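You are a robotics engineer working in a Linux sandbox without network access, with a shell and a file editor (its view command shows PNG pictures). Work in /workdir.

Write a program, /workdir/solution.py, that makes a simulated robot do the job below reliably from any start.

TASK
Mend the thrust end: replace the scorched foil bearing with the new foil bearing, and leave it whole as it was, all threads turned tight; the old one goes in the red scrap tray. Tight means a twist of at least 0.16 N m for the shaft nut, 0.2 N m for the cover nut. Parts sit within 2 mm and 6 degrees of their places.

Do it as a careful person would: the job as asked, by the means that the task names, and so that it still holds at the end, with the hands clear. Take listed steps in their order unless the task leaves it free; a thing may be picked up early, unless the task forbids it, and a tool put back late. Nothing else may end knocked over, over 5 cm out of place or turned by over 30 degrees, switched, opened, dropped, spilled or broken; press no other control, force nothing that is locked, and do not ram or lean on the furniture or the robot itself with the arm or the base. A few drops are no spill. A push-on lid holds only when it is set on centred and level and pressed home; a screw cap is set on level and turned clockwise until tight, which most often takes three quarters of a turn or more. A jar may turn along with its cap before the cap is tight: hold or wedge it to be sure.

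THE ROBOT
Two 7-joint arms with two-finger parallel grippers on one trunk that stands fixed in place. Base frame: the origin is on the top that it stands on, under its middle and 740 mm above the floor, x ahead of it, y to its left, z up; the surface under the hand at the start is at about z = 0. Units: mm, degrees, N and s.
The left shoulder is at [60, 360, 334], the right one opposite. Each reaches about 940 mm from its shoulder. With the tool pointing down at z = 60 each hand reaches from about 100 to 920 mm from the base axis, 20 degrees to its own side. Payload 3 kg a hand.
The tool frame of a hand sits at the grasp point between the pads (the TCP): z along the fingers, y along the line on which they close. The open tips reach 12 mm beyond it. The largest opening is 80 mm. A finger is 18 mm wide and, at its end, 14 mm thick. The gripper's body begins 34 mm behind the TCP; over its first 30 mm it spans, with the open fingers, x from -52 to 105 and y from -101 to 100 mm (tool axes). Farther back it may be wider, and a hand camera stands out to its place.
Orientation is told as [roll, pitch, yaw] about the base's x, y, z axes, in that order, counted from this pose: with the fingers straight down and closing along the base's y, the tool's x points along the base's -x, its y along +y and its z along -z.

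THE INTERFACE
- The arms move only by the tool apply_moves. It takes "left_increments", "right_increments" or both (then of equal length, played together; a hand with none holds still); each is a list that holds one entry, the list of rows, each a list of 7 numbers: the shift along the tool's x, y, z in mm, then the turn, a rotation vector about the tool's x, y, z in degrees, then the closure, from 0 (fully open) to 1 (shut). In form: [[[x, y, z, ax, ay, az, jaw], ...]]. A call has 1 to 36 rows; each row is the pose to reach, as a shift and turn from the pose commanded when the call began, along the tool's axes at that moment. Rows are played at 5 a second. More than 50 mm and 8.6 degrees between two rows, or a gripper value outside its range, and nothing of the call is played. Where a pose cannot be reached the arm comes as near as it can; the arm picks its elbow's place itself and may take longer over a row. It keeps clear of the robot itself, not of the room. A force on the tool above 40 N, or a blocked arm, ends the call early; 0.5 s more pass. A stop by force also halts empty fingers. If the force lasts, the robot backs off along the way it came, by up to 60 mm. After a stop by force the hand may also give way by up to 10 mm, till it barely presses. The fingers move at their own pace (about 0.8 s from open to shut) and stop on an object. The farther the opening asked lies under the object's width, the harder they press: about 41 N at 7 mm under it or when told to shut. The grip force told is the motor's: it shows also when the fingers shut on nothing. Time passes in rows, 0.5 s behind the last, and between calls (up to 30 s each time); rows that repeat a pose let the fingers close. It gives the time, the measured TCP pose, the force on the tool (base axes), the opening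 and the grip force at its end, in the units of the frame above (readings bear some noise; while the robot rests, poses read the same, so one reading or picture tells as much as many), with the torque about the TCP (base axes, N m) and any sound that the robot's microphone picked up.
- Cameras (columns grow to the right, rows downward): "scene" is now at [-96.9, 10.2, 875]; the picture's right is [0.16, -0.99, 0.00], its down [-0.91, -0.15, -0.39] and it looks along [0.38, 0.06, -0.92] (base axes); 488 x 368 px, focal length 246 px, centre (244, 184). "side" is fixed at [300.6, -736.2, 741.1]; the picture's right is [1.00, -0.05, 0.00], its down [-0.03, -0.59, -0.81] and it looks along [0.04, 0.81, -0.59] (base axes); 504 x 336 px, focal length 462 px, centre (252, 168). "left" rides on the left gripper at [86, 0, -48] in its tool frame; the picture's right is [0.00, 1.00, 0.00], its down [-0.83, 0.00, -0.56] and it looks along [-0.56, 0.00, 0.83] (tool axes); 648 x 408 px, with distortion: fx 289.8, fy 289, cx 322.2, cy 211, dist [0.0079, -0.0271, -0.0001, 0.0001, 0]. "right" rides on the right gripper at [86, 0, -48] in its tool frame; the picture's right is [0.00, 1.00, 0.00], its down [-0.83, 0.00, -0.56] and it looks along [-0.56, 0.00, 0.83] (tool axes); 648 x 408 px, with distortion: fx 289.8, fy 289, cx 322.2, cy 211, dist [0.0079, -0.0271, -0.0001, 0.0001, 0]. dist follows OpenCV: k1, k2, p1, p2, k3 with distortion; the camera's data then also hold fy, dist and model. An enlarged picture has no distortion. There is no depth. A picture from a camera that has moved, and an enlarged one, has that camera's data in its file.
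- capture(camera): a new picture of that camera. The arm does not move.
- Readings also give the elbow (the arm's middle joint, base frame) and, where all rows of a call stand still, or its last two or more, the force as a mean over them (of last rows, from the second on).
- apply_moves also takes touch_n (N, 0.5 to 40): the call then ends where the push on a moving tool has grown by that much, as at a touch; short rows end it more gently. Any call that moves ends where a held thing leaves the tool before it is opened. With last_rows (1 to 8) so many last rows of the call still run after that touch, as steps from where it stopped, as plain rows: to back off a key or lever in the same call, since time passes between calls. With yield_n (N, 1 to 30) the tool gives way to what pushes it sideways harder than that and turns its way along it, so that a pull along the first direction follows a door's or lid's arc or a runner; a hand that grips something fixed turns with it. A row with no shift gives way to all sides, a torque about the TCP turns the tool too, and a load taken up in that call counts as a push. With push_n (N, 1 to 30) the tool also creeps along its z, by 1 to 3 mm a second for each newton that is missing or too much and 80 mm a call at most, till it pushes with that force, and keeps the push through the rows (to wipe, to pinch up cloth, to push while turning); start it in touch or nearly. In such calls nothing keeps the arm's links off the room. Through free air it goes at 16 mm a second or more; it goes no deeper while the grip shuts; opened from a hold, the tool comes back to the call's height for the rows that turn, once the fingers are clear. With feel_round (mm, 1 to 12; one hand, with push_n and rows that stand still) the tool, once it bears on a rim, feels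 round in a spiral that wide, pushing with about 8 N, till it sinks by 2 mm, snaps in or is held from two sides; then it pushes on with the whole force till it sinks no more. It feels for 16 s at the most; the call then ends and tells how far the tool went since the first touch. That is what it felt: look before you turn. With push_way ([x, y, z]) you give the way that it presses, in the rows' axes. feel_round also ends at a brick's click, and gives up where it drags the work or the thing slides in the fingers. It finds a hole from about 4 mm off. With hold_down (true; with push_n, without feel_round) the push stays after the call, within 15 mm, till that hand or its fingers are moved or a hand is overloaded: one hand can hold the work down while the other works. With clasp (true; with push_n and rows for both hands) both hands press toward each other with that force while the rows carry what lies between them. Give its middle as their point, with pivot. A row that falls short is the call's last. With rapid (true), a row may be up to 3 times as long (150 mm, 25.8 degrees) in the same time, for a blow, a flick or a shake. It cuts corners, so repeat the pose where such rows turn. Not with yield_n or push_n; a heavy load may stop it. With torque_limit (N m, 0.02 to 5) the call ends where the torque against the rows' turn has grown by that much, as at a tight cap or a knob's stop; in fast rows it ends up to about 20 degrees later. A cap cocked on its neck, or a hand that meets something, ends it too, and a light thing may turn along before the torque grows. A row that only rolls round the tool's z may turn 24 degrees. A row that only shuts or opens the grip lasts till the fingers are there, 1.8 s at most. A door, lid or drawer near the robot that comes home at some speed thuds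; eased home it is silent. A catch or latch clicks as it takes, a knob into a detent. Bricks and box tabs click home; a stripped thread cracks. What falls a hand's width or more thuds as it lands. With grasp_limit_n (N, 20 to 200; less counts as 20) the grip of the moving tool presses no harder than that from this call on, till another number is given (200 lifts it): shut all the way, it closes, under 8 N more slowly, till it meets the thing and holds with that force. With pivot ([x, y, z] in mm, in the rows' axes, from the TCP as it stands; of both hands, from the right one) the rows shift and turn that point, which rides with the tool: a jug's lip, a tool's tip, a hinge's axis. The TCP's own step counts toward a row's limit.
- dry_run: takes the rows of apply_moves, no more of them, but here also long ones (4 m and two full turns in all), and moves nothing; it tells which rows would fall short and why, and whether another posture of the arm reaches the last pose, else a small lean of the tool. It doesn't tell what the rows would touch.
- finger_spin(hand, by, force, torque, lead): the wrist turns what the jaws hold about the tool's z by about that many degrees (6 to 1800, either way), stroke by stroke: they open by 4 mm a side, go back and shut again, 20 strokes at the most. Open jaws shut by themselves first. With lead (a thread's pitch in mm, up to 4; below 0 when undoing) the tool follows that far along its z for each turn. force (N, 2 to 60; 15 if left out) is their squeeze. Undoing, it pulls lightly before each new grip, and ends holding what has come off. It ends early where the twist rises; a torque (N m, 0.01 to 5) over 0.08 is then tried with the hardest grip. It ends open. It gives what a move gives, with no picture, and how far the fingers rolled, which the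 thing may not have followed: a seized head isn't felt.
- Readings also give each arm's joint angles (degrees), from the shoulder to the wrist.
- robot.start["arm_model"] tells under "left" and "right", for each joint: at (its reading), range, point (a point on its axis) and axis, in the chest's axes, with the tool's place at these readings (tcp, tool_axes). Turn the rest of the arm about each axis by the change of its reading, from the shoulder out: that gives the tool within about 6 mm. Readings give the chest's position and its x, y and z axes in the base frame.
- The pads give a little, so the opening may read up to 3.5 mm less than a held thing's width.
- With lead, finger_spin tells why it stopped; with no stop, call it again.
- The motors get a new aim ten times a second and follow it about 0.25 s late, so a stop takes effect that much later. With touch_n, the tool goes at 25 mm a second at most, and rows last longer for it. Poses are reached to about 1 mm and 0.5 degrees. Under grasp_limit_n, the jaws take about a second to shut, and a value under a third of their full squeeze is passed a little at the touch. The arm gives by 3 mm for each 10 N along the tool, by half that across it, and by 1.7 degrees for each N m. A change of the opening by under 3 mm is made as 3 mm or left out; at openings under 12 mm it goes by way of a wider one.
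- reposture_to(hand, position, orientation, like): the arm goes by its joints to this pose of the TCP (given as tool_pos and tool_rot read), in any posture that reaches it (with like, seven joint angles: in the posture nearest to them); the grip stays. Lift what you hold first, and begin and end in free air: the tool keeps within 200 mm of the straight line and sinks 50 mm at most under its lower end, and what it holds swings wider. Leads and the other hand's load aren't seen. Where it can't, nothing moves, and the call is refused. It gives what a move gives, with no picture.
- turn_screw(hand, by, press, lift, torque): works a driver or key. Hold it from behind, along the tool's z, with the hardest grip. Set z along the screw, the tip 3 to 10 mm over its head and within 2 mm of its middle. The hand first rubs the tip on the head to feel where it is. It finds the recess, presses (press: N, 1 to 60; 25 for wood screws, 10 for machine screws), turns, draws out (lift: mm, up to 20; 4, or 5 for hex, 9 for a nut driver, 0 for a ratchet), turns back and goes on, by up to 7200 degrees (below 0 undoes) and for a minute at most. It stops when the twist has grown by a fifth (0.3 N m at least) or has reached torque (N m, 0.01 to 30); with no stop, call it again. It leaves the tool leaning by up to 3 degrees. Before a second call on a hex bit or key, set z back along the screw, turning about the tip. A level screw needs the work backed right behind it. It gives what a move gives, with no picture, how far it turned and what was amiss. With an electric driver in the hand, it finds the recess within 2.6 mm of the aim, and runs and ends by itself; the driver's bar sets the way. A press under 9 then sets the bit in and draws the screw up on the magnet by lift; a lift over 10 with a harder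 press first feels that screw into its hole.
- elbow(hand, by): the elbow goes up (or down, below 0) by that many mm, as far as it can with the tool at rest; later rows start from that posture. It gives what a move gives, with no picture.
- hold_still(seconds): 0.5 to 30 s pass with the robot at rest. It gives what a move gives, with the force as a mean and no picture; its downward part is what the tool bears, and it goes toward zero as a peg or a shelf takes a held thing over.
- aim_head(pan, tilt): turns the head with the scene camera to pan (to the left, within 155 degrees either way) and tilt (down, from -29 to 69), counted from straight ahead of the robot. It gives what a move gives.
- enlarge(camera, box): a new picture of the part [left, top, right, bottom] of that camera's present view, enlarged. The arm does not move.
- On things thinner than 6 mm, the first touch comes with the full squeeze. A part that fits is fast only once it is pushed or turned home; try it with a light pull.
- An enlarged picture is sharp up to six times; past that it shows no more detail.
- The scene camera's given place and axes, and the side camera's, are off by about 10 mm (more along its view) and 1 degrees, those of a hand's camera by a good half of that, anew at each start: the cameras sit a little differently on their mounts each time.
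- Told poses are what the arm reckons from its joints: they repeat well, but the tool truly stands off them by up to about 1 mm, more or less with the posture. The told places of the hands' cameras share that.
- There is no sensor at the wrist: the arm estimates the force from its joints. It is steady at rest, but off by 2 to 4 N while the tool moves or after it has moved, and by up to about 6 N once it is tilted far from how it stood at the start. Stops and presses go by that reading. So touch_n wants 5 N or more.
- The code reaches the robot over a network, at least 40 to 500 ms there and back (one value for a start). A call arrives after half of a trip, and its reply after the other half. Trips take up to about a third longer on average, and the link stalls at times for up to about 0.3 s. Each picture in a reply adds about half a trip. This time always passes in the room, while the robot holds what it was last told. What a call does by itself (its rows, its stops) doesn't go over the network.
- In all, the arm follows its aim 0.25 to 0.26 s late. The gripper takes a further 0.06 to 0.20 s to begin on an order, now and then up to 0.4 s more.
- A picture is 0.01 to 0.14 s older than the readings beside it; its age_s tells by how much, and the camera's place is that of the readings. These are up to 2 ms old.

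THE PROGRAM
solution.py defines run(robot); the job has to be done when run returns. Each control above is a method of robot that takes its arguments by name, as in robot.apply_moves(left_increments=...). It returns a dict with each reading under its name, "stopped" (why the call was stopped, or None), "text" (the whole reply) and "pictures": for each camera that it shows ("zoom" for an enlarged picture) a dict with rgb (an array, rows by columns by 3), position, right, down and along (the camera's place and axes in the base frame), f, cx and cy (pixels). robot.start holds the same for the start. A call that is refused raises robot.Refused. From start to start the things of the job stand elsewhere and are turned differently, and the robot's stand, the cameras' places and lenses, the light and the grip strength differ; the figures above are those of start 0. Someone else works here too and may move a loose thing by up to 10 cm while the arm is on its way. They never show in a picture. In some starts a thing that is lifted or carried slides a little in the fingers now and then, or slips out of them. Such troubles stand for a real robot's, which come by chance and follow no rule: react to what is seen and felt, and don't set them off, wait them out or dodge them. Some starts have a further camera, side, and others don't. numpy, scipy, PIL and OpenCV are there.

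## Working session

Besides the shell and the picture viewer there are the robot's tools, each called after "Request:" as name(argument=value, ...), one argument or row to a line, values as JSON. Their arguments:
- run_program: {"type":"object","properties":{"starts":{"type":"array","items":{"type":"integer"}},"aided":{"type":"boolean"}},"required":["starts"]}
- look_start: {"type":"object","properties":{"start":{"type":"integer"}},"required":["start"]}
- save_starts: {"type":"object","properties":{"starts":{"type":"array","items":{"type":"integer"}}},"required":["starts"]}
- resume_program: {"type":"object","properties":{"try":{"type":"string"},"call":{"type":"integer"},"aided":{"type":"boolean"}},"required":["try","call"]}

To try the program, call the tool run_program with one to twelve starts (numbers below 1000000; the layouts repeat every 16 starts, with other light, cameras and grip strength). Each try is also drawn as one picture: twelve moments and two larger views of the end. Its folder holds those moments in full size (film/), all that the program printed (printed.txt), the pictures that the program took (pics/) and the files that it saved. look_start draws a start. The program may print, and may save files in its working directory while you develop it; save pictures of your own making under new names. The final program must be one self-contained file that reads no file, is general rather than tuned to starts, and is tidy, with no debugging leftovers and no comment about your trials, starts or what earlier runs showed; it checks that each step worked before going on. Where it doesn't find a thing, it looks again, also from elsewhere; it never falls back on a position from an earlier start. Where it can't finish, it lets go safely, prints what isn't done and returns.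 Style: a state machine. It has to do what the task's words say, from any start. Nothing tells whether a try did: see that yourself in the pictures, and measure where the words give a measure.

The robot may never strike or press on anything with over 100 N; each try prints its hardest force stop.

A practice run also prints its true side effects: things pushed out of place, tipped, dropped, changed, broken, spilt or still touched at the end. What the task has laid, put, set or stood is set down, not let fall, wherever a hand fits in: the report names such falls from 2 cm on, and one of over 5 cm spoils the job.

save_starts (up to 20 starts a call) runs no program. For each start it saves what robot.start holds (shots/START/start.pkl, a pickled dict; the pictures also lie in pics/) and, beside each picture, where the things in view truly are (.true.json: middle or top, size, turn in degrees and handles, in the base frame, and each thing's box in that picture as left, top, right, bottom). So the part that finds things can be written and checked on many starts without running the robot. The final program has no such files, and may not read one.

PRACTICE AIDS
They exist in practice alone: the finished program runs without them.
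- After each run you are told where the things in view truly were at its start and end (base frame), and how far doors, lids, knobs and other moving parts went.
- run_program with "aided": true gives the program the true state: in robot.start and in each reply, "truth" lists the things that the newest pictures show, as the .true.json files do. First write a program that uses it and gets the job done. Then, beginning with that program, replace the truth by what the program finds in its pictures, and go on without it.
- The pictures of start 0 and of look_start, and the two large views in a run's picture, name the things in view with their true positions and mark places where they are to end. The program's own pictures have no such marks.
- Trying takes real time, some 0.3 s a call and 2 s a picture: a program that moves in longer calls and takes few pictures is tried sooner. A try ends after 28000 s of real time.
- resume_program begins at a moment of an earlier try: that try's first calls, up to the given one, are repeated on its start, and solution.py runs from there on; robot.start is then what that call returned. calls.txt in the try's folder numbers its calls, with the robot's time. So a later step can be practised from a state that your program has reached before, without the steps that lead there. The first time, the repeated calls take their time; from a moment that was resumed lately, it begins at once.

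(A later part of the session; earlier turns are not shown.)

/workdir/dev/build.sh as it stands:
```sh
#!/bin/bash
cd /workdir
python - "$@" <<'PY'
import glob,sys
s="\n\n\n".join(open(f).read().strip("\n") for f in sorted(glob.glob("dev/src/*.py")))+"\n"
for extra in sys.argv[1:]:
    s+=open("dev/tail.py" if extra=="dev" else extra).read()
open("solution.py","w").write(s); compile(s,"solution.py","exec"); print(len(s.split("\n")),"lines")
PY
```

```bash
cd /workdir; echo ------; cat dev/tail.py; echo -----; cat dev/drop.py; echo -----; cat dev/base.py; echo ----; cat dev/t16.py; echo ----; cat dev/t15.py; cat dev/ed.py; cat dev/lg.sh; cat dev/pic.py
```

```text
------


# ---- development only: logging
import pickle as _pickle, re as _re, time as _time, traceback as _tb
np.set_printoptions(precision=2, suppress=True, linewidth=200)
_LOG = open("log.txt", "w"); _T = {}
def _log(*a):
    print(*a, file=_LOG, flush=True)
class _Proxy:
    def __init__(s, robot):
        s._r = robot; s.start = robot.start; s.Refused = robot.Refused; s.n = 0; s.t = 0; s.job = None; s.seen = []
        for t in robot.start.get("truth", []): _log("T0", t)
    def __getattr__(s, name):
        f = getattr(s._r, name)
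        def call(**k):
            s.n += 1
            try: r = f(**k)
            except s.Refused as e:
                _log(s.n, name, "REFUSED", str(e)[:200]); raise
            h = "left" if "left_increments" in k or k.get("camera") == "left" else "right"
            opts = {a: b for a, b in k.items() if "increments" not in a}
            rows = k.get(h + "_increments", [[]])[0]
            if name == "dry_run":
                _log(s.n, "dry", h[0], len(rows), "ok" if "every row" in r["text"] else r["text"][:200].replace("\n", " "))
            elif h + "_tool_pos" in r and name in ("apply_moves", "hold_still"):
                s.t = r["time_s"]
                ex = [l[:170] for l in r["text"].split("\n") if not _re.match(r"(time_s|left_|right_|chest|head pan|left joints|right joints|stops so far)", l)]
                _log(s.n, f"t={s.t}", h[0], f"n={len(rows)}", opts or "", "p", r[h + "_tool_pos"], r[h + "_tool_rot"], "F", r[h + "_contact_force"], "Tz", r[h + "_ft_torque"][2], "w", r[h + "_gripper_width"], "g", r[h + "_grip_force"], ex or "")
            else:
                _log(s.n, name, opts)
                part = s.job.part; s.seen = r.get("truth", [])
                for t in r.get("truth", []):
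                    if t["name"] in _T and not any(k in t["name"] for k in ("nut", "bearing", "runner", "cover")) and t.get("centre") and (np.abs(np.subtract(t["centre"], _T[t["name"]]["centre"])).max() > 1.5):
                        _log("!! MOVED", t["name"], _T[t["name"]]["centre"], t["centre"])
                    _T[t["name"]] = t
                    if part and (part.name.split()[-1] in t["name"] and part.name.split()[-2:][0] in t["name"]):
                        _log("      truth", t["name"], t.get("centre"), t.get("foot_top_z"), "yaw", t["yaw"], "tilt", t.get("tilt"))
            return r
        return call
_NAMES = {id(v): k for k, v in list(globals().items()) if isinstance(v, Shape)}
_fit = fit
def fit(views, shape, guesses, span, axes=np.eye(3)):
    t = _time.process_time(); f, sc = _fit(views, shape, guesses, span, axes)
    _log("      fit", _NAMES[id(shape)], f.place, f"yaw {f.yaw:.1f} tilt {f.tilt:.1f} score {sc:.2f} moved", (f.place - guesses[0].place) @ axes, f"g{len(guesses)} {_time.process_time() - t:.1f}s", "span", list(span))
    return f, sc
_calibrate = calibrate
def calibrate(*a):
    m, f, miss = _calibrate(*a); _log("   CAL", m, f.place, f"{f.yaw:.2f} miss {miss:.2f}"); return m, f, miss
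_move = Arm.move
def _mv(s, *g):
    _move(s, *g); _log("      err", s.pose - g[-1], "aim", s.aim - g[-1])
Arm.move = _mv
_step = Job.step
def _st(s, state):
    if state is not State.PLAN: _log("==", state.name, s.part.name if s.part else "", "t", s.robot.t, "real", round(_time.time() - s.t0))
    return _step(s, state)
Job.step = _st
_print = print
def print(*a, **k):
    _print(*a, **k)
    if "file" not in k: _log("!!", *a)
_hints = Room.hints
def _h(s, *a):
    r = _hints(s, *a); _log("      hints", *r); return r
Room.hints = _h
_pick = Job.pick_out
def _pk(s, part, view):
    r = _pick(s, part, view)
    if r:
        mid = part.frame.outward(part.shape.middle); word = {"scorched bearing": "scorched", "new bearing": "new foil"}.get(part.name, part.name.replace("right ", "").replace("left ", ""))
        ts = [t for t in s.robot.seen if word in t["name"] and (word != "cover" or "nut" not in t["name"])]
        t = min(ts, key=lambda t: gap(t["centre"], mid)) if ts else None
        _log(f"LIES {part.name.split()[0][:5]}({mid[0]:.0f},{mid[1]:.0f},{mid[2]:.0f})t{part.frame.tilt:.0f}" + ("?" if t is None else "" if np.linalg.norm(t["centre"] - mid) < 3.5 and abs(t["tilt"] - part.frame.tilt) < 8 else f"WRONG{t['centre']}t{t['tilt']}"))
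    return r
Job.pick_out = _pk
_HOOKS = []
def run(robot):
    p = _Proxy(robot); job = p.job = Job(p); job.t0 = _time.time()
    for hook in _HOOKS: hook(job, robot)
    try: job.run()
    except Exception:
        print(_tb.format_exc()[-900:])
    _print("t", p.t, "real", round(_time.time() - job.t0), "calls", p.n)
    _pickle.dump(dict(bare=job.room.bare, unknown=job.room.unknown.astype(np.int16), mount=job.right.mount, frames={k: (f.place, f.axes) for k, f in dict(fixture=job.room.fixture, tray=job.room.tray, easel=job.room.easel).items() if f}), open("room.pkl", "wb"))
-----


# ---- development only: drop things on purpose to practise the recovery
MOST_STEPS = 900
_plan = Job.plan
_BUDGET = Counter()
def _sabotage(job):
    arm, part, room, rng = job.arm, job.part, job.room, job.rng
    near_post = gap(arm.aim, room.fixture.place) < 80
    if near_post or part is job.old:
        place = next(room.free_spots(part, [arm], job.cover if part in job.nuts and job.cover.status in ON_POST else None))
        poses, _ = job.layings(part, place, [0]); goal = room.choose(arm, poses, 0, part.grip.opening); goal[2] += 45
    else:
        goal = room.choose(arm, job.seatings(part, job.yaws_on_post(part)), 0, part.grip.opening, FIXTURE_TOP)
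        goal[2] += max(part.entry, SHAFT_TOP) - part.rest + 16
    poses = arm.path(arm.aim, room.route(arm, goal), 30, 8.2)
    k = int(rng.integers(1, len(poses))); kind = "plain"
    if rng.random() < 0.6:
        for _ in range(12):
            p = poses[int(rng.integers(1, len(poses)))].copy()
            p[4:] = rng.uniform(25, 70) * direction(rng.uniform(0, 360))[:2]
            p[2] = room.clear_heights(arm, p[None])[0] + rng.uniform(10, 50)
            if gap(p, room.fixture.place) > 100 and arm.reaches(room.route(arm, p)):
                job.travel(p); poses, k, kind = [p] * 4, 0, "tilted"; break
    while k > 30:
        arm.play(poses[:20]); poses, k = poses[20:], k - 20
    poses = (poses + poses[-1:] * 4)[:k + 4]
    rows = arm.rows(poses)
    for row in rows[arm.name + "_increments"][0][k:]: row[6] = max(1 - (part.grip.width + 12) / 80, 0)
    _log("DROP", part.name, kind, "at", poses[k])
    arm.read(job.robot.apply_moves(**rows)); arm.aim = arm.pose.copy()
    if kind == "tilted":
        up = at_height(arm.aim, arm.aim[2] + 60); arm.opening = arm.width; arm.load = None; arm.move(up); arm.load = part
    arm.read(job.robot.apply_moves(**{arm.name + "_increments": [[[0, 0, 0, 0, 0, 0, 1]] * 2]})); arm.opening = 0
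    job.resume = State.PLAN
    return State.RECOVER
def _pl(job):
    state = _plan(job)
    if state in (State.STOW, State.SEAT, State.SCRAP) and not job.part.askew and job.arm is job.right:
        key = (job.part, job.old.status in ON_POST)
        if _BUDGET[key] < (1 if key[1] else DROPS.get(job.part.name, 1)) and (job.part.name in DROPS):
            _BUDGET[key] += 1
            job.troubles.clear()
            return _sabotage(job)
    return state
Job.plan = _pl
DROPS = {"new bearing": 2, "scorched bearing": 1, "runner": 2, "shaft nut": 2, "cover": 2, "right cover nut": 1, "left cover nut": 1}
_HOOKS.append(lambda job, robot: setattr(job, "rng", np.random.default_rng(int(abs(robot.start["right_tool_pos"][0] * 77 + robot.start["left_tool_pos"][1] * 13)) + SEED)))
SEED = 0
-----
import pickle, json, glob, sys, time, os
import numpy as np
np.set_printoptions(precision=2,suppress=True,linewidth=170)
for _f in sorted(glob.glob('/workdir/dev/src/*.py')): exec(compile(open(_f).read(),_f,'exec'))
def loadpic(path):
    d=json.load(open(path+'.json')); d['rgb']=cv2.imread(path+'.png')[:,:,::-1].copy(); return d
def toolof(pic):
    A=np.column_stack([pic[k] for k in('right','down','along')]); M=np.array([[0,1,0],[-.8264,0,-.5632],[-.5632,0,.8264]]).T
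    R=Rotation.from_matrix(A@M.T).as_matrix(); return Frame(np.array(pic['position'])-R@[86,0,-48],R)
def draw(view,items,scale=1):
    im=cv2.resize(view.rgb[:,:,::-1].copy(),None,fx=scale,fy=scale)
    for shape,fr in items:
        for p in view.project(shape.outline(fr,view)[0]): cv2.circle(im,tuple(int(c) for c in np.round(((p+.5)*scale-.5)*16)),14,(255,0,255),-1,cv2.LINE_AA,4)
    return im
def sheet(ims,cols,name='a.png',W=None):
    W=W or 1920//cols; H=int(W*411/648); o=[]
    for i in ims:
        k=min(W/i.shape[1],H/i.shape[0]); i=cv2.resize(i,None,fx=k,fy=k,interpolation=cv2.INTER_AREA); b=np.zeros((H,W,3),np.uint8); b[:i.shape[0],:i.shape[1]]=i[:H,:W]; o.append(b)
    while len(o)%cols: o.append(np.zeros_like(o[0]))
    cv2.imwrite('/workdir/pics/'+name,np.vstack([np.hstack(o[r:r+cols]) for r in range(0,len(o),cols)]))
sys.path.insert(0,'/workdir/dev'); from pic import files
import ast,re
def runviews(run,calls,cal=True):
    d=glob.glob(f'/workdir/runs/{run}')[0]; m=files(run)
    mount=pickle.load(open(d+'/room.pkl','rb'))['mount'] if cal else NO_MOUNT
    out=[]
    st=pickle.load(open(f'/workdir/shots/{int(run.split("start")[1])%32}/start.pkl','rb'))
    t0=Frame(st['right_tool_pos'],Rotation.from_euler('xyz',st['right_tool_rot'],degrees=True).as_matrix()@TOOL_DOWN)
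    for c in calls:
        p=loadpic(m[c][:-4]); out.append(View(p,mount,View(p).camera@(View(st['pictures']['right']).camera.inverse()@t0),34))
    return out
def truth0(run):
    d=glob.glob(f'/workdir/runs/{run}')[0]
    return {t['name']:t for t in (ast.literal_eval(l[3:]) for l in open(d+'/log.txt') if l.startswith('T0'))}
----
exec(open('/workdir/dev/base.py').read())
def wides(run):
    m=files(run); c=[k for k in m if m[k].endswith('_right.png')]; return c,runviews(run,c)
def changed(view,ref):
    K=lambda v:np.array([[v.focal[0],0,v.centre[0]],[0,v.focal[1],v.centre[1]],[0,0,1]])
    H=K(view)@view.camera.axes.T@ref.camera.axes@np.linalg.inv(K(ref))
    a=view.tones(1.0); b=cv2.warpPerspective(ref.tones(1.0),H,tuple(view.size),borderMode=cv2.BORDER_REPLICATE)
    off=np.median((a-b).reshape(-1,3),0); b=b+off.astype(np.float32)
    k=disc(1); d=np.maximum(np.maximum(a-cv2.dilate(b,k),cv2.erode(b,k)-a),0)
    return d.max(-1),off
ims=[]
for run in sys.argv[1:]:
    c,vs=wides(run); n=0
    for i in range(5):
        for k,v in list(zip(c,vs))[5:]:
            if np.linalg.norm(v.camera.place-vs[i].camera.place)<3 and np.abs(v.camera.axes-vs[i].camera.axes).max()<0.03:
                d,off=changed(v,vs[i]); print(run,i,k,v.camera.place-vs[i].camera.place,off,np.percentile(d,[50,90,99]).round(2))
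                if i in (1,2,3): ims+= [v.rgb[:,:,::-1],cv2.applyColorMap(np.clip(d*400,0,255).astype(np.uint8),cv2.COLORMAP_INFERNO)]
                break
sheet(ims[:12],4,W=480)
----
exec(open('/workdir/dev/base.py').read())
class Fake:
    class Refused(Exception): pass
    def __init__(s,n): s.start=pickle.load(open(f'/workdir/shots/{n}/start.pkl','rb'))
    def dry_run(s,**k): return dict(text="every row is in reach")
def mkjob(run):
    d=glob.glob(f'/workdir/runs/{run}')[0]; r=pickle.load(open(d+'/room.pkl','rb')); j=Job(Fake(int(run.split('start')[1])%16)); R=j.room
    R.bare,R.unknown=r['bare'],r['unknown'].astype(np.float32)
    for k,v in r['frames'].items(): setattr(R,k,Frame(*v))
    for p in j.strip_order: p.frame=j.seat_of(p)
    m=re.search(r'== MAP.*?fit NEW_BEARING \[([^\]]*)\]',open(d+'/log.txt').read(),re.S); j.new.frame=Frame([float(v) for v in m[1].split()]); j.new.status=LOOSE
    j.left.parked=True; return j
if __name__=='__main__':
  for run in sys.argv[1:]:
    j=mkjob(run); out=[]
    for p in j.strip_order[:5]:
        pl=next(j.room.free_spots(p,[j.right],j.cover if p in j.nuts else None)); p.frame=Frame(pl); p.status=LOOSE; out.append(f'{p.name.split()[0]} {pl[:2]}')
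    print(run,*out)
  j=mkjob(sys.argv[1]); 
  for p in (j.cover,j.shaft_nut,j.runner,j.new):
    for tilt in p.shape.tilts:
        p.frame=p.shape.postures(np.array([380,-280.,0]),[tilt])[0 if tilt in(0,180) else 4]; p.status=LOOSE; t=time.time()
        pose=j.grasp_pose(p)
        if pose is None: print(p.name,tilt,None); continue
        arm=j.right; arm.tool=Frame(pose[:3],tool_axes(pose)); arm.aim=pose; j.take_up(p,p.frame)
        poses,tilts=j.layings(p,np.array([380,-280.,0]),PITCHES); u=p.shape.unrest(tilts); k=u.argmin()
        print(p.name,tilt,p.grip,pose,'->',round(tilts[k]),f'{time.time()-t:.1f}s'); arm.load=None; arm.aim=at_height(pose,300)
    p.status=LOST
def sub(f,old,new,count=1):
    p='/workdir/dev/src/'+f; s=open(p).read(); assert s.count(old)>=1,(f,old); assert count!=1 or s.count(old)==1,('ambiguous',old); open(p,'w').write(s.replace(old,new))
def between(f,a,b,new):
    p='/workdir/dev/src/'+f; s=open(p).read(); i=s.index(a); j=s.index(b,i+1); open(p,'w').write(s[:i]+new+s[j:])
J='60_job.py';R='50_room.py';A='40_arm.py';S='20_shapes.py';B='30_bench.py';V='10_view.py'
#!/bin/bash
# usage: lg.sh rundir fromcall tocall
awk -v a=$2 -v b=$3 '/^[0-9]+ /{n=$1} n>=a && n<=b' /workdir/runs/$1/log.txt | grep -v "^T0\|   err \| dry . [0-9]* ok" | sed -e "s/{'camera': 'right', 'box': .*//" -e 's/, / /g' -e 's/ span .*//' -e 's/stopped in row/row/; s/(right hand): //; s/the force on the tool changed by as much.*/TOUCH/; s/; the commanded pose.*//' -e 's/  */ /g' | cut -c1-${4:-170}
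import sys,glob,re,subprocess,os
def files(run):
    d=glob.glob(f'/workdir/runs/{run}')[0]
    n=[int(l.split()[0]) for l in open(d+'/log.txt') if re.match(r'\d+ (capture|enlarge)',l)]
    f=sorted((x for x in glob.glob(d+'/pics/*.png') if not os.path.basename(x).startswith('000')),key=lambda x:int(os.path.basename(x).split('_')[0]))
    return dict(zip(n,f))
if __name__=='__main__':
    out=[]
    for a in sys.argv[1:]:
        if '_' in a: m=files(a)
        else: out.append(m[min(k for k in m if k>=int(a))])
    if os.path.exists('/workdir/pics/a.png'): os.remove('/workdir/pics/a.png')
    subprocess.run(['python','/workdir/dev/mont.py','a.png',str(min(4 if len(out)>9 else 3,len(out))),'400' if len(out)>9 else '480',*out])
```

```bash
cd /workdir; cp -r dev/src dev/src_v3; dev/build.sh dev; ls runs | tail -8; du -sh runs; df -h /workdir | tail -1
```

```text
1669 lines
022_start6
022_start8
023_start0
023_start1
023_start12
023_start3
023_start5
023_start9
1.5G	runs
/dev/vda        252G  3.0G   79G   4% /
```

Request:
run_program(
  starts=[10,11,13,14,15,4,7],
  aided=true,
)

```text
start 10: the program ran to its end; ended at 924 s after 445 calls; force stops 0; side effects: none; picture: runs/024_start10/film.png
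truly, at the start (base frame, mm): new foil bearing middle [178.0, 190.0, 15.0], turned -164.0 degrees; thrust cover middle [310.0, 20.0, 110.0], turned -90.0 degrees; cover nut middle [310.0, 73.0, 135.0], turned -90.0 degrees; cover nut middle [310.0, -33.0, 135.0], turned -90.0 degrees; thrust scrap top [300.0, 340.0, 4.0], turned -90.0 degrees; leaflet middle [535.0, 120.0, 133.0], turned -94.0 degrees; red scrap tray middle [300.0, 340.0, 18.0], turned -90.0 degrees
truly, at the end (base frame, mm): new foil bearing middle [310.0, 20.0, 69.0], turned -135.0 degrees; thrust cover middle [310.0, 20.0, 110.0], turned -90.0 degrees; cover nut middle [310.0, 73.0, 136.0], turned 136.0 degrees; cover nut middle [310.0, -33.0, 135.0], turned -6.0 degrees; scorched foil bearing middle [299.0, 340.0, 19.0], turned -100.0 degrees; thrust scrap top [300.0, 340.0, 4.0], turned -90.0 degrees; leaflet middle [535.0, 120.0, 133.0], turned -94.0 degrees; size fifty lip seal middle [125.0, -180.0, 5.0], turned -79.0 degrees; red scrap tray middle [300.0, 340.0, 18.0], turned -90.0 degrees
seat (runner): the held thing left the tool
The bearing is replaced and all threads are tight.
t 923.8 real 1166 calls 445

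start 11: the program ran to its end; ended at 846 s after 416 calls; force stops 0; side effects: none; picture: runs/024_start11/film.png
truly, at the start (base frame, mm): new foil bearing middle [154.0, 126.0, 15.0], turned 170.0 degrees; thrust cover middle [310.0, 120.0, 110.0], turned -90.0 degrees; cover nut middle [310.0, 173.0, 135.0], turned -90.0 degrees; cover nut middle [310.0, 67.0, 135.0], turned -90.0 degrees; thrust scrap top [300.0, 440.0, 4.0], turned -90.0 degrees; leaflet middle [585.0, 173.0, 133.0], turned -100.0 degrees; red scrap tray middle [300.0, 440.0, 18.0], turned -90.0 degrees
truly, at the end (base frame, mm): new foil bearing middle [310.0, 121.0, 69.0], turned 163.0 degrees; thrust cover middle [311.0, 120.0, 110.0], turned -90.0 degrees; cover nut middle [310.0, 173.0, 136.0], turned 51.0 degrees; cover nut middle [310.0, 67.0, 135.0], turned -113.0 degrees; scorched foil bearing middle [305.0, 458.0, 19.0], turned -125.0 degrees; thrust scrap top [300.0, 440.0, 4.0], turned -90.0 degrees; leaflet middle [585.0, 173.0, 133.0], turned -100.0 degrees; size fifty lip seal middle [125.0, -80.0, 5.0], turned -79.0 degrees; red scrap tray middle [300.0, 440.0, 18.0], turned -90.0 degrees
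The bearing is replaced and all threads are tight.
t 846.0 real 1065 calls 416

start 13: the program ran to its end; ended at 1065 s after 489 calls; force stops 1, the hardest at 40 N; side effects: none; picture: runs/024_start13/film.png
truly, at the start (base frame, mm): new foil bearing middle [298.0, 170.0, 15.0], turned -23.0 degrees; thrust cover middle [260.0, -30.0, 110.0], turned -90.0 degrees; cover nut middle [260.0, 23.0, 135.0], turned -90.0 degrees; cover nut middle [260.0, -83.0, 135.0], turned -90.0 degrees; thrust scrap top [133.0, 194.0, 4.0], turned 42.0 degrees; leaflet middle [568.0, -164.0, 133.0], turned -80.0 degrees
truly, at the end (base frame, mm): new foil bearing middle [260.0, -30.0, 69.0], turned 20.0 degrees; thrust cover middle [261.0, -30.0, 110.0], turned -90.0 degrees; cover nut middle [260.0, 23.0, 136.0], turned 135.0 degrees; cover nut middle [260.0, -83.0, 135.0], turned 119.0 degrees; scorched foil bearing middle [135.0, 196.0, 19.0], turned -51.0 degrees; thrust scrap top [133.0, 194.0, 4.0], turned 42.0 degrees; red scrap tray middle [133.0, 194.0, 18.0], turned 42.0 degrees; leaflet middle [568.0, -164.0, 133.0], turned -80.0 degrees
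calibrate: the views from the hand do not agree
calibrate: what was spotted is not the cover
calibrate: out of reach
calibrate: out of reach
the new bearing is not where it was
The bearing is replaced and all threads are tight.
t 1065.1 real 1301 calls 489

start 14: the program ran to its end; ended at 938 s after 485 calls; force stops 0; side effects: none; picture: runs/024_start14/film.png
truly, at the start (base frame, mm): new foil bearing middle [282.0, -89.0, 15.0], turned -100.0 degrees; thrust cover middle [310.0, 20.0, 110.0], turned -90.0 degrees; cover nut middle [310.0, 73.0, 135.0], turned -90.0 degrees; cover nut middle [310.0, -33.0, 135.0], turned -90.0 degrees; thrust scrap top [254.0, 215.0, 4.0], turned -97.0 degrees; leaflet middle [569.0, -44.0, 133.0], turned -80.0 degrees
truly, at the end (base frame, mm): new foil bearing middle [310.0, 21.0, 69.0], turned -68.0 degrees; thrust cover middle [310.0, 21.0, 110.0], turned -90.0 degrees; cover nut middle [459.0, -59.0, 8.0], turned -102.0 degrees; cover nut middle [310.0, -33.0, 136.0], turned -153.0 degrees; scorched foil bearing middle [247.0, 225.0, 19.0], turned -87.0 degrees; thrust scrap top [254.0, 215.0, 4.0], turned -97.0 degrees
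unscrew (shaft nut): the held thing left the tool
fetch (shaft nut): the held thing left the tool
seat (left cover nut): the held thing left the tool
fetch (left cover nut): neither hand can get at it
fetch (left cover nut): neither hand can get at it
fetch (left cover nut): neither hand can get at it
fetch (left cover nut): neither hand can get at it
fetch (left cover nut): neither hand can get at it
Not done: the left cover nut is lying loose.
t 937.7 real 1094 calls 485

start 15: the program ran to its end; ended at 980 s after 480 calls; force stops 1, the hardest at 78 N; side effects: none; picture: runs/024_start15/film.png
truly, at the start (base frame, mm): new foil bearing middle [105.0, 204.0, 15.0], turned 105.0 degrees; thrust cover middle [310.0, 20.0, 110.0], turned -90.0 degrees; cover nut middle [310.0, 73.0, 135.0], turned -90.0 degrees; cover nut middle [310.0, -33.0, 135.0], turned -90.0 degrees; thrust scrap top [300.0, 340.0, 4.0], turned -90.0 degrees; leaflet middle [604.0, -29.0, 133.0], turned -96.0 degrees; red scrap tray middle [300.0, 340.0, 18.0], turned -90.0 degrees
truly, at the end (base frame, mm): new foil bearing middle [310.0, 20.0, 69.0], turned 29.0 degrees; thrust cover middle [310.0, 20.0, 110.0], turned -91.0 degrees; cover nut middle [310.0, 73.0, 136.0], turned -133.0 degrees; cover nut middle [310.0, -33.0, 135.0], turned 26.0 degrees; scorched foil bearing middle [300.0, 339.0, 19.0], turned -10.0 degrees; thrust scrap top [300.0, 340.0, 4.0], turned -90.0 degrees; leaflet middle [604.0, -29.0, 133.0], turned -96.0 degrees; size fifty lip seal middle [125.0, -180.0, 5.0], turned -79.0 degrees; red scrap tray middle [300.0, 340.0, 18.0], turned -90.0 degrees
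The bearing is replaced and all threads are tight.
t 979.7 real 1206 calls 480

start 4: the program ran to its end; ended at 846 s after 410 calls; force stops 0; side effects: none; picture: runs/024_start4/film.png
truly, at the start (base frame, mm): new foil bearing middle [150.0, 51.0, 15.0], turned -27.0 degrees; thrust cover middle [310.0, 20.0, 110.0], turned -90.0 degrees; cover nut middle [310.0, 73.0, 135.0], turned -90.0 degrees; cover nut middle [310.0, -33.0, 135.0], turned -90.0 degrees; thrust scrap top [325.0, 202.0, 4.0], turned 55.0 degrees; leaflet middle [541.0, 5.0, 133.0], turned -86.0 degrees; red scrap tray middle [325.0, 202.0, 18.0], turned 55.0 degrees
truly, at the end (base frame, mm): thrust cover middle [310.0, 20.0, 110.0], turned -90.0 degrees; cover nut middle [310.0, 73.0, 136.0], turned 37.0 degrees; cover nut middle [310.0, -33.0, 135.0], turned -64.0 degrees; scorched foil bearing middle [326.0, 202.0, 19.0], turned -41.0 degrees; thrust scrap top [325.0, 202.0, 4.0], turned 55.0 degrees; leaflet middle [541.0, 5.0, 133.0], turned -86.0 degrees; red scrap tray middle [325.0, 202.0, 18.0], turned 55.0 degrees; size fifty lip seal middle [125.0, -180.0, 5.0], turned -79.0 degrees
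The bearing is replaced and all threads are tight.
t 845.9 real 1074 calls 410

start 7: the program ran to its end; ended at 926 s after 497 calls; force stops 1, the hardest at 41 N; side effects: none; picture: runs/024_start7/film.png
truly, at the start (base frame, mm): new foil bearing middle [123.0, 151.0, 15.0], turned 60.0 degrees; thrust cover middle [260.0, -30.0, 110.0], turned -90.0 degrees; cover nut middle [260.0, 23.0, 135.0], turned -90.0 degrees; cover nut middle [260.0, -83.0, 135.0], turned -90.0 degrees; thrust scrap top [250.0, 290.0, 4.0], turned -90.0 degrees; leaflet middle [494.0, -35.0, 133.0], turned -102.0 degrees
truly, at the end (base frame, mm): new foil bearing middle [260.0, -29.0, 69.0], turned 17.0 degrees; thrust cover middle [260.0, -30.0, 110.0], turned -90.0 degrees; cover nut middle [260.0, 23.0, 136.0], turned 150.0 degrees; cover nut middle [260.0, -83.0, 135.0], turned -35.0 degrees; scorched foil bearing middle [239.0, 280.0, 19.0], turned -103.0 degrees; thrust scrap top [250.0, 290.0, 4.0], turned -90.0 degrees; leaflet middle [494.0, -35.0, 133.0], turned -102.0 degrees; size fifty lip seal middle [75.0, -230.0, 5.0], turned -79.0 degrees; red scrap tray middle [250.0, 290.0, 18.0], turned -90.0 degrees
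fetch (new bearing): the arm was blocked
The bearing is replaced and all threads are tight.
t 925.8 real 1172 calls 497
```

```bash
cd /workdir
echo; grep -n "^==\|^!!\|CAL\|LIES" runs/024_start13/log.txt | head -30 | cut -c1-170; echo; grep -n -i "stopped\|blocked" runs/024_start15/log.txt | grep -v "touch_n" | cut -c1-330; echo;  grep -n -i "stopped\|blocked" runs/024_start7/log.txt | grep -v "touch_n" | cut -c1-330; echo; grep -h "force on the tool" runs/024_start*/log.txt | grep -v "changed by as much" | cut -c1-300
```

```text
7:== SURVEY  t 0 real 0
30:== CALIBRATE  t 30.4 real 32
95:   CAL [ 5.22  4.26 13.48 -0.08  0.47  0.08] [260.1  -30.57   0.  ] -89.81 miss 0.47
96:!! calibrate: the views from the hand do not agree
97:== RECOVER  t 68.2 real 77
100:== CALIBRATE  t 73.7 real 80
105:!! calibrate: what was spotted is not the cover
106:== RECOVER  t 79.5 real 89
109:== CALIBRATE  t 83.3 real 92
111:!! calibrate: out of reach
112:== RECOVER  t 87.3 real 98
115:== CALIBRATE  t 89.7 real 100
117:!! calibrate: out of reach
118:== RECOVER  t 94.8 real 107
121:== CALIBRATE  t 97.4 real 109
122:== SURVEY  t 97.4 real 109
143:== CALIBRATE  t 122.5 real 132
208:   CAL [ 4.38  5.11 13.92  0.2   0.73  0.27] [260.28 -30.53   0.  ] -89.87 miss 0.19
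209:== MAP  t 161.0 real 174
211:== UNSCREW right cover nut t 161.0 real 183
270:== STOW right cover nut t 252.2 real 291
286:== UNSCREW left cover nut t 267.4 real 311
345:== STOW left cover nut t 352.8 real 420
361:== LIFT_OFF cover t 365.3 real 438
374:== STOW cover t 381.7 real 454
392:== UNSCREW shaft nut t 394.6 real 468
447:== STOW shaft nut t 483.6 real 578
461:== LIFT_OFF runner t 496.8 real 596
472:== STOW runner t 510.6 real 609
486:== LIFT_OFF scorched bearing t 524.5 real 626

521:288 t=556.1 r n=16 {'push_n': 14} p [310.0, 20.0, 83.1] [0.0, -0.6, 54.5] F [-0.9, -2.2, -1.0] Tz -0.03 w 49.6 g 47.1 ['stopped in row 14 (right hand): the force on the tool passed its limit at 78 N (the readings are from after the stop); the commanded pose is now the measured one']
678:372 t=733.1 r n=2 {'push_n': 14, 'feel_round': 3} p [309.4, 20.0, 142.4] [0.0, 0.0, 89.6] F [-0.3, -0.3, -2.0] Tz -0.07 w 25.9 g 46.8 ['the right tool went since the first touch: [-1.0, -0.2, -0.1]', 'stopped in row 2 (right hand): it sank and bears again, or is held from two sides; the commanded pose is now the measured one

503:277 t=499.2 r n=4  p [368.8, -309.8, 78.1] [0.3, 0.2, 30.1] F [-0.4, -0.1, -1.3] Tz 0.0 w 61.6 g 0.0 ["stopped in row 3 (right hand): the arm was blocked (arm near the robot's body); the commanded pose is now the measured one"]
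504:!! fetch (new bearing): the arm was blocked

291 t=617.5 r n=16 {'push_n': 14} p [260.5, -29.0, 84.4] [0.0, -0.1, 53.1] F [-0.8, 1.8, -3.6] Tz 0.08 w 48.6 g 44.7 ['stopped in row 12 (right hand): the force on the tool passed its limit at 40 N (the readings are from after the stop); the commanded pose is now the measured one']
288 t=556.1 r n=16 {'push_n': 14} p [310.0, 20.0, 83.1] [0.0, -0.6, 54.5] F [-0.9, -2.2, -1.0] Tz -0.03 w 49.6 g 47.1 ['stopped in row 14 (right hand): the force on the tool passed its limit at 78 N (the readings are from after the stop); the commanded pose is now the measured one']
326 t=582.3 r n=32 {'touch_n': 8} p [259.4, -30.2, 104.8] [0.0, -0.1, 50.5] F [-0.4, 0.3, -0.3] Tz -0.05 w 23.4 g 40.5 ['stopped in row 29 (right hand): the force on the tool passed its limit at 41 N (the readings are from after the stop); the commanded pose is now the measured one']
```

```bash
cd /workdir; dev/lg.sh 024_start13 1 75 190 | head -120
```

```text
1 t=6.0 l n=26 p [-79.4 881.6 500.1] [0.2 -0.1 59.8] F [-0.6 0.4 1.2] Tz 0.1 w 80.2 g 0.1 
3 t=9.4 r n=12 p [419.3 -300.4 419.5] [-0.1 0.2 -0.1] F [-0.1 -0.6 -0.4] Tz 0.05 w 80.2 g 0.1 
4 capture {'camera': 'right'}
6 t=14.5 r n=18 p [419.5 -300.2 419.5] [0.0 -0.3 99.9] F [-1.2 0.9 -0.4] Tz 0.02 w 80.2 g 0.2 
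7 capture {'camera': 'right'}
9 t=18.9 r n=15 p [560.3 -40.2 399.8] [0.0 -0.1 -179.9] F [-1.3 0.4 -0.4] Tz 0.03 w 80.2 g 0.1 
10 capture {'camera': 'right'}
12 t=22.2 r n=9 p [420.1 59.9 420.1] [0.0 0.2 -170.0] F [-0.1 0.9 1.1] Tz -0.04 w 80.2 g 0.1 
13 capture {'camera': 'right'}
15 t=30.4 r n=34 p [380.3 200.0 419.3] [0.0 -0.2 -45.0] F [-1.1 0.0 0.1] Tz 0.03 w 80.2 g 0.1 
16 capture {'camera': 'right'}
== CALIBRATE t 30.4 real 32
17 t=39.7 r n=24 p [262.1 -22.5 290.4] [0.2 0.0 103.9] F [-3.0 -0.7 0.3] Tz -0.06 w 80.2 g 0.0 
18 enlarge 
 fit COVER [269.8 -38.19 70. ] yaw 88.0 tilt 0.0 score 0.36 moved [ 7.3 -15.69 0. ] g9 0.9s
20 t=46.2 r n=21 p [269.6 -38.2 255.1] [0.0 0.1 -128.0] F [-0.8 0.0 0.1] Tz 0.1 w 80.2 g 0.0 
21 enlarge 
23 t=50.5 r n=14 p [268.6 -83.2 224.4] [-0.1 -0.2 162.0] F [0.1 0.4 -0.5] Tz -0.04 w 80.2 g 0.1 
24 enlarge 
26 t=54.6 r n=13 p [269.7 -38.1 269.7] [-0.1 0.0 102.0] F [1.0 -0.6 -0.1] Tz 0.05 w 80.2 g 0.1 
27 enlarge 
29 t=58.6 r n=13 p [270.9 7.1 209.7] [-0.1 0.1 41.8] F [-1.5 1.4 0.0] Tz 0.12 w 80.2 g 0.1 
30 enlarge 
32 t=62.9 r n=14 p [269.8 -38.3 234.8] [0.1 -0.1 -28.0] F [-0.5 0.0 -1.0] Tz 0.03 w 80.2 g 0.1 
33 enlarge 
35 t=68.2 r n=19 p [269.0 -63.3 195.1] [0.2 -0.1 82.0] F [-0.8 0.4 -1.0] Tz 0.06 w 80.2 g 0.1 
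36 enlarge 
 fit COVER [260.1 -20.85 70. ] yaw -92.0 tilt 0.0 score 0.23 moved [-9.7 17.34 0. ] g1 0.1s
 fit COVER_NUT [258.64 -76.11 128. ] yaw -92.0 tilt 0.0 score 0.41 moved [-9.33 15.04 0. ] g1 0.0s
 fit COVER_NUT [265.84 33.25 128. ] yaw -92.0 tilt 0.0 score 0.21 moved [-5.79 18.47 0. ] g1 0.1s
 fit COVER [270.25 -24.99 70. ] yaw -92.0 tilt 0.0 score 0.25 moved [ 0.45 13.19 0. ] g1 0.1s
 fit COVER_NUT [267.37 -78.63 128. ] yaw -92.0 tilt 0.0 score 0.37 moved [-0.61 12.52 0. ] g1 0.0s
 fit COVER_NUT [271.96 26.13 128. ] yaw -92.0 tilt 0.0 score 0.24 moved [ 0.32 11.35 0. ] g1 0.0s
 fit COVER [268.02 -36.13 70. ] yaw -92.0 tilt 0.0 score 0.30 moved [-1.78 2.05 0. ] g1 0.1s
 fit COVER_NUT [267.46 -91.52 128. ] yaw -92.0 tilt 0.0 score 0.38 moved [-0.51 -0.37 0. ] g1 0.1s
 fit COVER_NUT [267.42 19.87 128. ] yaw -92.0 tilt 0.0 score 0.35 moved [-4.21 5.09 0. ] g1 0.0s
 fit COVER [256.74 -40.66 70. ] yaw -92.0 tilt 0.0 score 0.22 moved [-13.06 -2.47 0. ] g1 0.1s
 fit COVER_NUT [ 260.61 -100.72 128. ] yaw -92.0 tilt 0.0 score 0.30 moved [-7.36 -9.56 0. ] g1 0.0s
 fit COVER_NUT [259.21 15.29 128. ] yaw -92.0 tilt 0.0 score 0.33 moved [-12.43 0.5 0. ] g1 0.0s
 fit COVER [251.76 -34.3 70. ] yaw -92.0 tilt 0.0 score 0.18 moved [-18.05 3.88 0. ] g1 0.1s
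 fit COVER_NUT [251.87 -90.11 128. ] yaw -92.0 tilt 0.0 score 0.31 moved [-16.11 1.04 0. ] g1 0.0s
 fit COVER_NUT [251.13 23.47 128. ] yaw -92.0 tilt 0.0 score 0.39 moved [-20.51 8.69 0. ] g1 0.0s
 fit COVER [264.75 -43. 70. ] yaw -92.0 tilt 0.0 score 0.24 moved [-5.06 -4.82 0. ] g1 0.1s
 fit COVER_NUT [265.49 -89.76 128. ] yaw -92.0 tilt 0.0 score 0.34 moved [-2.48 1.39 0. ] g1 0.1s
 fit COVER_NUT [280.42 2.36 128. ] yaw -92.0 tilt 0.0 score 0.27 moved [ 8.78 -12.42 0. ] g1 0.0s
 fit COVER [258.11 -30.63 70. ] yaw -88.9 tilt 0.0 score 0.31 moved [-1.89 0.36 0. ] g1 0.1s
 fit COVER_NUT [260.09 -84.95 128. ] yaw -88.9 tilt 0.0 score 0.45 moved [-0.9 -0.98 0. ] g1 0.0s
 fit COVER_NUT [255.89 23.93 128. ] yaw -88.9 tilt 0.0 score 0.45 moved [-3.13 1.93 0. ] g1 0.1s
 fit COVER [256.66 -27.77 70. ] yaw -88.9 tilt 0.0 score 0.30 moved [-3.34 3.22 0. ] g1 0.1s
 fit COVER_NUT [259.56 -82.97 128. ] yaw -88.9 tilt 0.0 score 0.43 moved [-1.42 1.01 0. ] g1 0.0s
 fit COVER_NUT [258.58 20.35 128. ] yaw -88.9 tilt 0.0 score 0.23 moved [-0.44 -1.66 0. ] g1 0.0s
 fit COVER [260.69 -28.65 70. ] yaw -88.9 tilt 0.0 score 0.35 moved [0.69 2.34 0. ] g1 0.1s
 fit COVER_NUT [263.03 -83.92 128. ] yaw -88.9 tilt 0.0 score 0.46 moved [2.05 0.06 0. ] g1 0.1s
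 fit COVER_NUT [258.69 25.67 128. ] yaw -88.9 tilt 0.0 score 0.37 moved [-0.33 3.67 0. ] g1 0.0s
 fit COVER [261.56 -31.74 70. ] yaw -88.9 tilt 0.0 score 0.29 moved [ 1.55 -0.75 0. ] g1 0.1s
 fit COVER_NUT [264.16 -87.64 128. ] yaw -88.9 tilt 0.0 score 0.35 moved [ 3.17 -3.66 0. ] g1 0.1s
 fit COVER_NUT [259.7 22.55 128. ] yaw -88.9 tilt 0.0 score 0.40 moved [0.68 0.54 0. ] g1 0.0s
 fit COVER [259.73 -31.89 70. ] yaw -88.9 tilt 0.0 score 0.29 moved [-0.27 -0.9 0. ] g1 0.1s
 fit COVER_NUT [263.25 -87.13 128. ] yaw -88.9 tilt 0.0 score 0.35 moved [ 2.26 -3.15 0. ] g1 0.0s
 fit COVER_NUT [257.02 22.38 128. ] yaw -88.9 tilt 0.0 score 0.45 moved [-2. 0.38 0. ] g1 0.0s
 fit COVER [258.45 -28.62 70. ] yaw -88.9 tilt 0.0 score 0.29 moved [-1.56 2.37 0. ] g1 0.1s
 fit COVER_NUT [260.93 -84.4 128. ] yaw -88.9 tilt 0.0 score 0.42 moved [-0.06 -0.42 0. ] g1 0.1s
 fit COVER_NUT [256.52 27.53 128. ] yaw -88.9 tilt 0.0 score 0.30 moved [-2.5 5.53 0. ] g1 0.0s
 CAL [ 5.22 4.26 13.48 -0.08 0.47 0.08] [260.1 -30.57 0. ] -89.81 miss 0.47
!! calibrate: the views from the hand do not agree
== RECOVER t 68.2 real 77
37 t=72.5 r n=0 {'seconds': 0.5} p [269.0 -63.3 195.1] [0.2 0.0 82.0] F [-0.8 0.4 -1.0] Tz 0.07 w 80.2 g 0.1 
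38 t=73.7 r n=2 p [269.0 -63.1 195.8] [0.2 -0.1 82.0] F [-1.1 -0.4 -1.2] Tz 0.08 w 80.2 g 0.0 
== CALIBRATE t 73.7 real 80
39 t=79.5 r n=14 p [7.5 -55.2 289.9] [-0.2 0.0 144.9] F [0.6 0.6 -0.8] Tz 0.02 w 80.2 g 0.1 
40 enlarge 
 fit COVER [ -1.76 -30.79 70. ] yaw -10.4 tilt 0.0 score 0.15 moved [-9.26 24.21 -0. ] g9 0.9s
!! calibrate: what was spotted is not the cover
== RECOVER t 79.5 real 89
41 t=82.1 r n=0 {'seconds': 0.5} p [7.6 -55.2 289.9] [-0.2 0.0 144.9] F [0.6 0.6 -0.8] Tz 0.03 w 80.2 g 0.2 
42 t=83.3 r n=2 p [7.6 -55.1 291.1] [-0.2 0.0 144.9] F [0.5 0.8 -0.9] Tz 0.01 w 80.2 g 0.0 
== CALIBRATE t 83.3 real 92
43 t=87.3 r n=13 p [5.8 -43.4 291.1] [-0.1 0.1 144.9] F [-1.8 0.5 -0.5] Tz 0.1 w 80.2 g 0.1 ["right hand out of reach approached as far as the arm can: row 3 (row 3: the arm would meet the r
!! calibrate: out of reach
== RECOVER t 87.3 real 98
44 t=88.6 r n=0 {'seconds': 0.5} p [5.8 -43.5 291.1] [-0.2 0.0 144.9] F [-1.8 0.4 -0.6] Tz 0.11 w 80.2 g 0.2 
45 t=89.7 r n=2 p [6.0 -43.6 292.3] [-0.2 0.0 144.9] F [-2.0 1.0 -0.8] Tz 0.09 w 80.2 g 0.2 
== CALIBRATE t 89.7 real 100
46 t=94.8 r n=10 p [-3.4 -172.1 290.3] [0.0 0.2 153.6] F [-0.7 -0.6 0.1] Tz -0.05 w 80.2 g 0.0 ["right hand out of reach approached as far as the arm can: row 6 (row 6: the arm would meet th
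!! calibrate: out of reach
== RECOVER t 94.8 real 107
47 t=96.1 r n=0 {'seconds': 0.5} p [-3.5 -172.1 290.2] [0.0 0.3 153.5] F [-0.6 -0.6 -0.1] Tz -0.04 w 80.2 g 0.1 
48 t=97.4 r n=2 p [-3.4 -172.0 291.2] [0.0 0.2 153.5] F [-1.5 -0.8 -0.2] Tz -0.06 w 80.2 g 0.1 
== CALIBRATE t 97.4 real 109
== SURVEY t 97.4 real 109
50 t=102.7 r n=21 p [379.6 200.8 398.6] [0.3 0.0 120.3] F [-2.3 0.2 0.5] Tz 0.0 w 80.2 g 0.0 
51 capture {'camera': 'right'}
53 t=106.5 r n=12 p [329.7 -59.9 399.6] [-0.1 -0.1 160.0] F [1.0 0.6 0.3] Tz 0.02 w 80.2 g 0.1 
54 capture {'camera': 'right'}
56 t=111.6 r n=18 p [579.9 -149.8 399.3] [-0.1 0.1 60.0] F [-2.1 0.4 -1.5] Tz 0.12 w 80.2 g 0.1 
57 capture {'camera': 'right'}
59 t=117.8 r n=24 p [399.8 -519.5 398.8] [0.0 -0.2 -89.9] F [-1.6 -0.2 0.5] Tz 0.07 w 80.2 g 0.1 
60 capture {'camera': 'right'}
62 t=122.5 r n=16 p [420.2 -300.0 420.2] [0.0 0.2 0.0] F [-1.6 0.2 0.3] Tz 0.03 w 80.2 g 0.0 
63 capture {'camera': 'right'}
== CALIBRATE t 122.5 real 132
64 t=132.6 r n=18 p [270.2 -25.0 290.8] [0.0 -0.2 103.2] F [0.1 -0.5 -0.3] Tz 0.05 w 80.2 g 0.1 
65 enlarge 
 fit COVER [269.33 -37.9 70. ] yaw 87.4 tilt 0.0 score 0.34 moved [ -0.67 -12.9 0. ] g9 0.9s
67 t=139.1 r n=21 p [269.3 -37.7 256.3] [-0.1 -0.1 -128.2] F [-0.8 0.0 0.8] Tz -0.08 w 80.2 g 0.0 
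68 enlarge 
70 t=143.4 r n=14 p [266.6 -82.2 225.3] [-0.3 0.0 162.0] F [-0.2 -0.3 1.3] Tz 0.05 w 80.2 g 0.1 
71 enlarge 
73 t=147.4 r n=13 p [269.4 -37.9 270.0] [0.2 0.0 102.0] F [0.2 -2.2 1.5] Tz -0.07 w 80.2 g 0.1 
74 enlarge 
```

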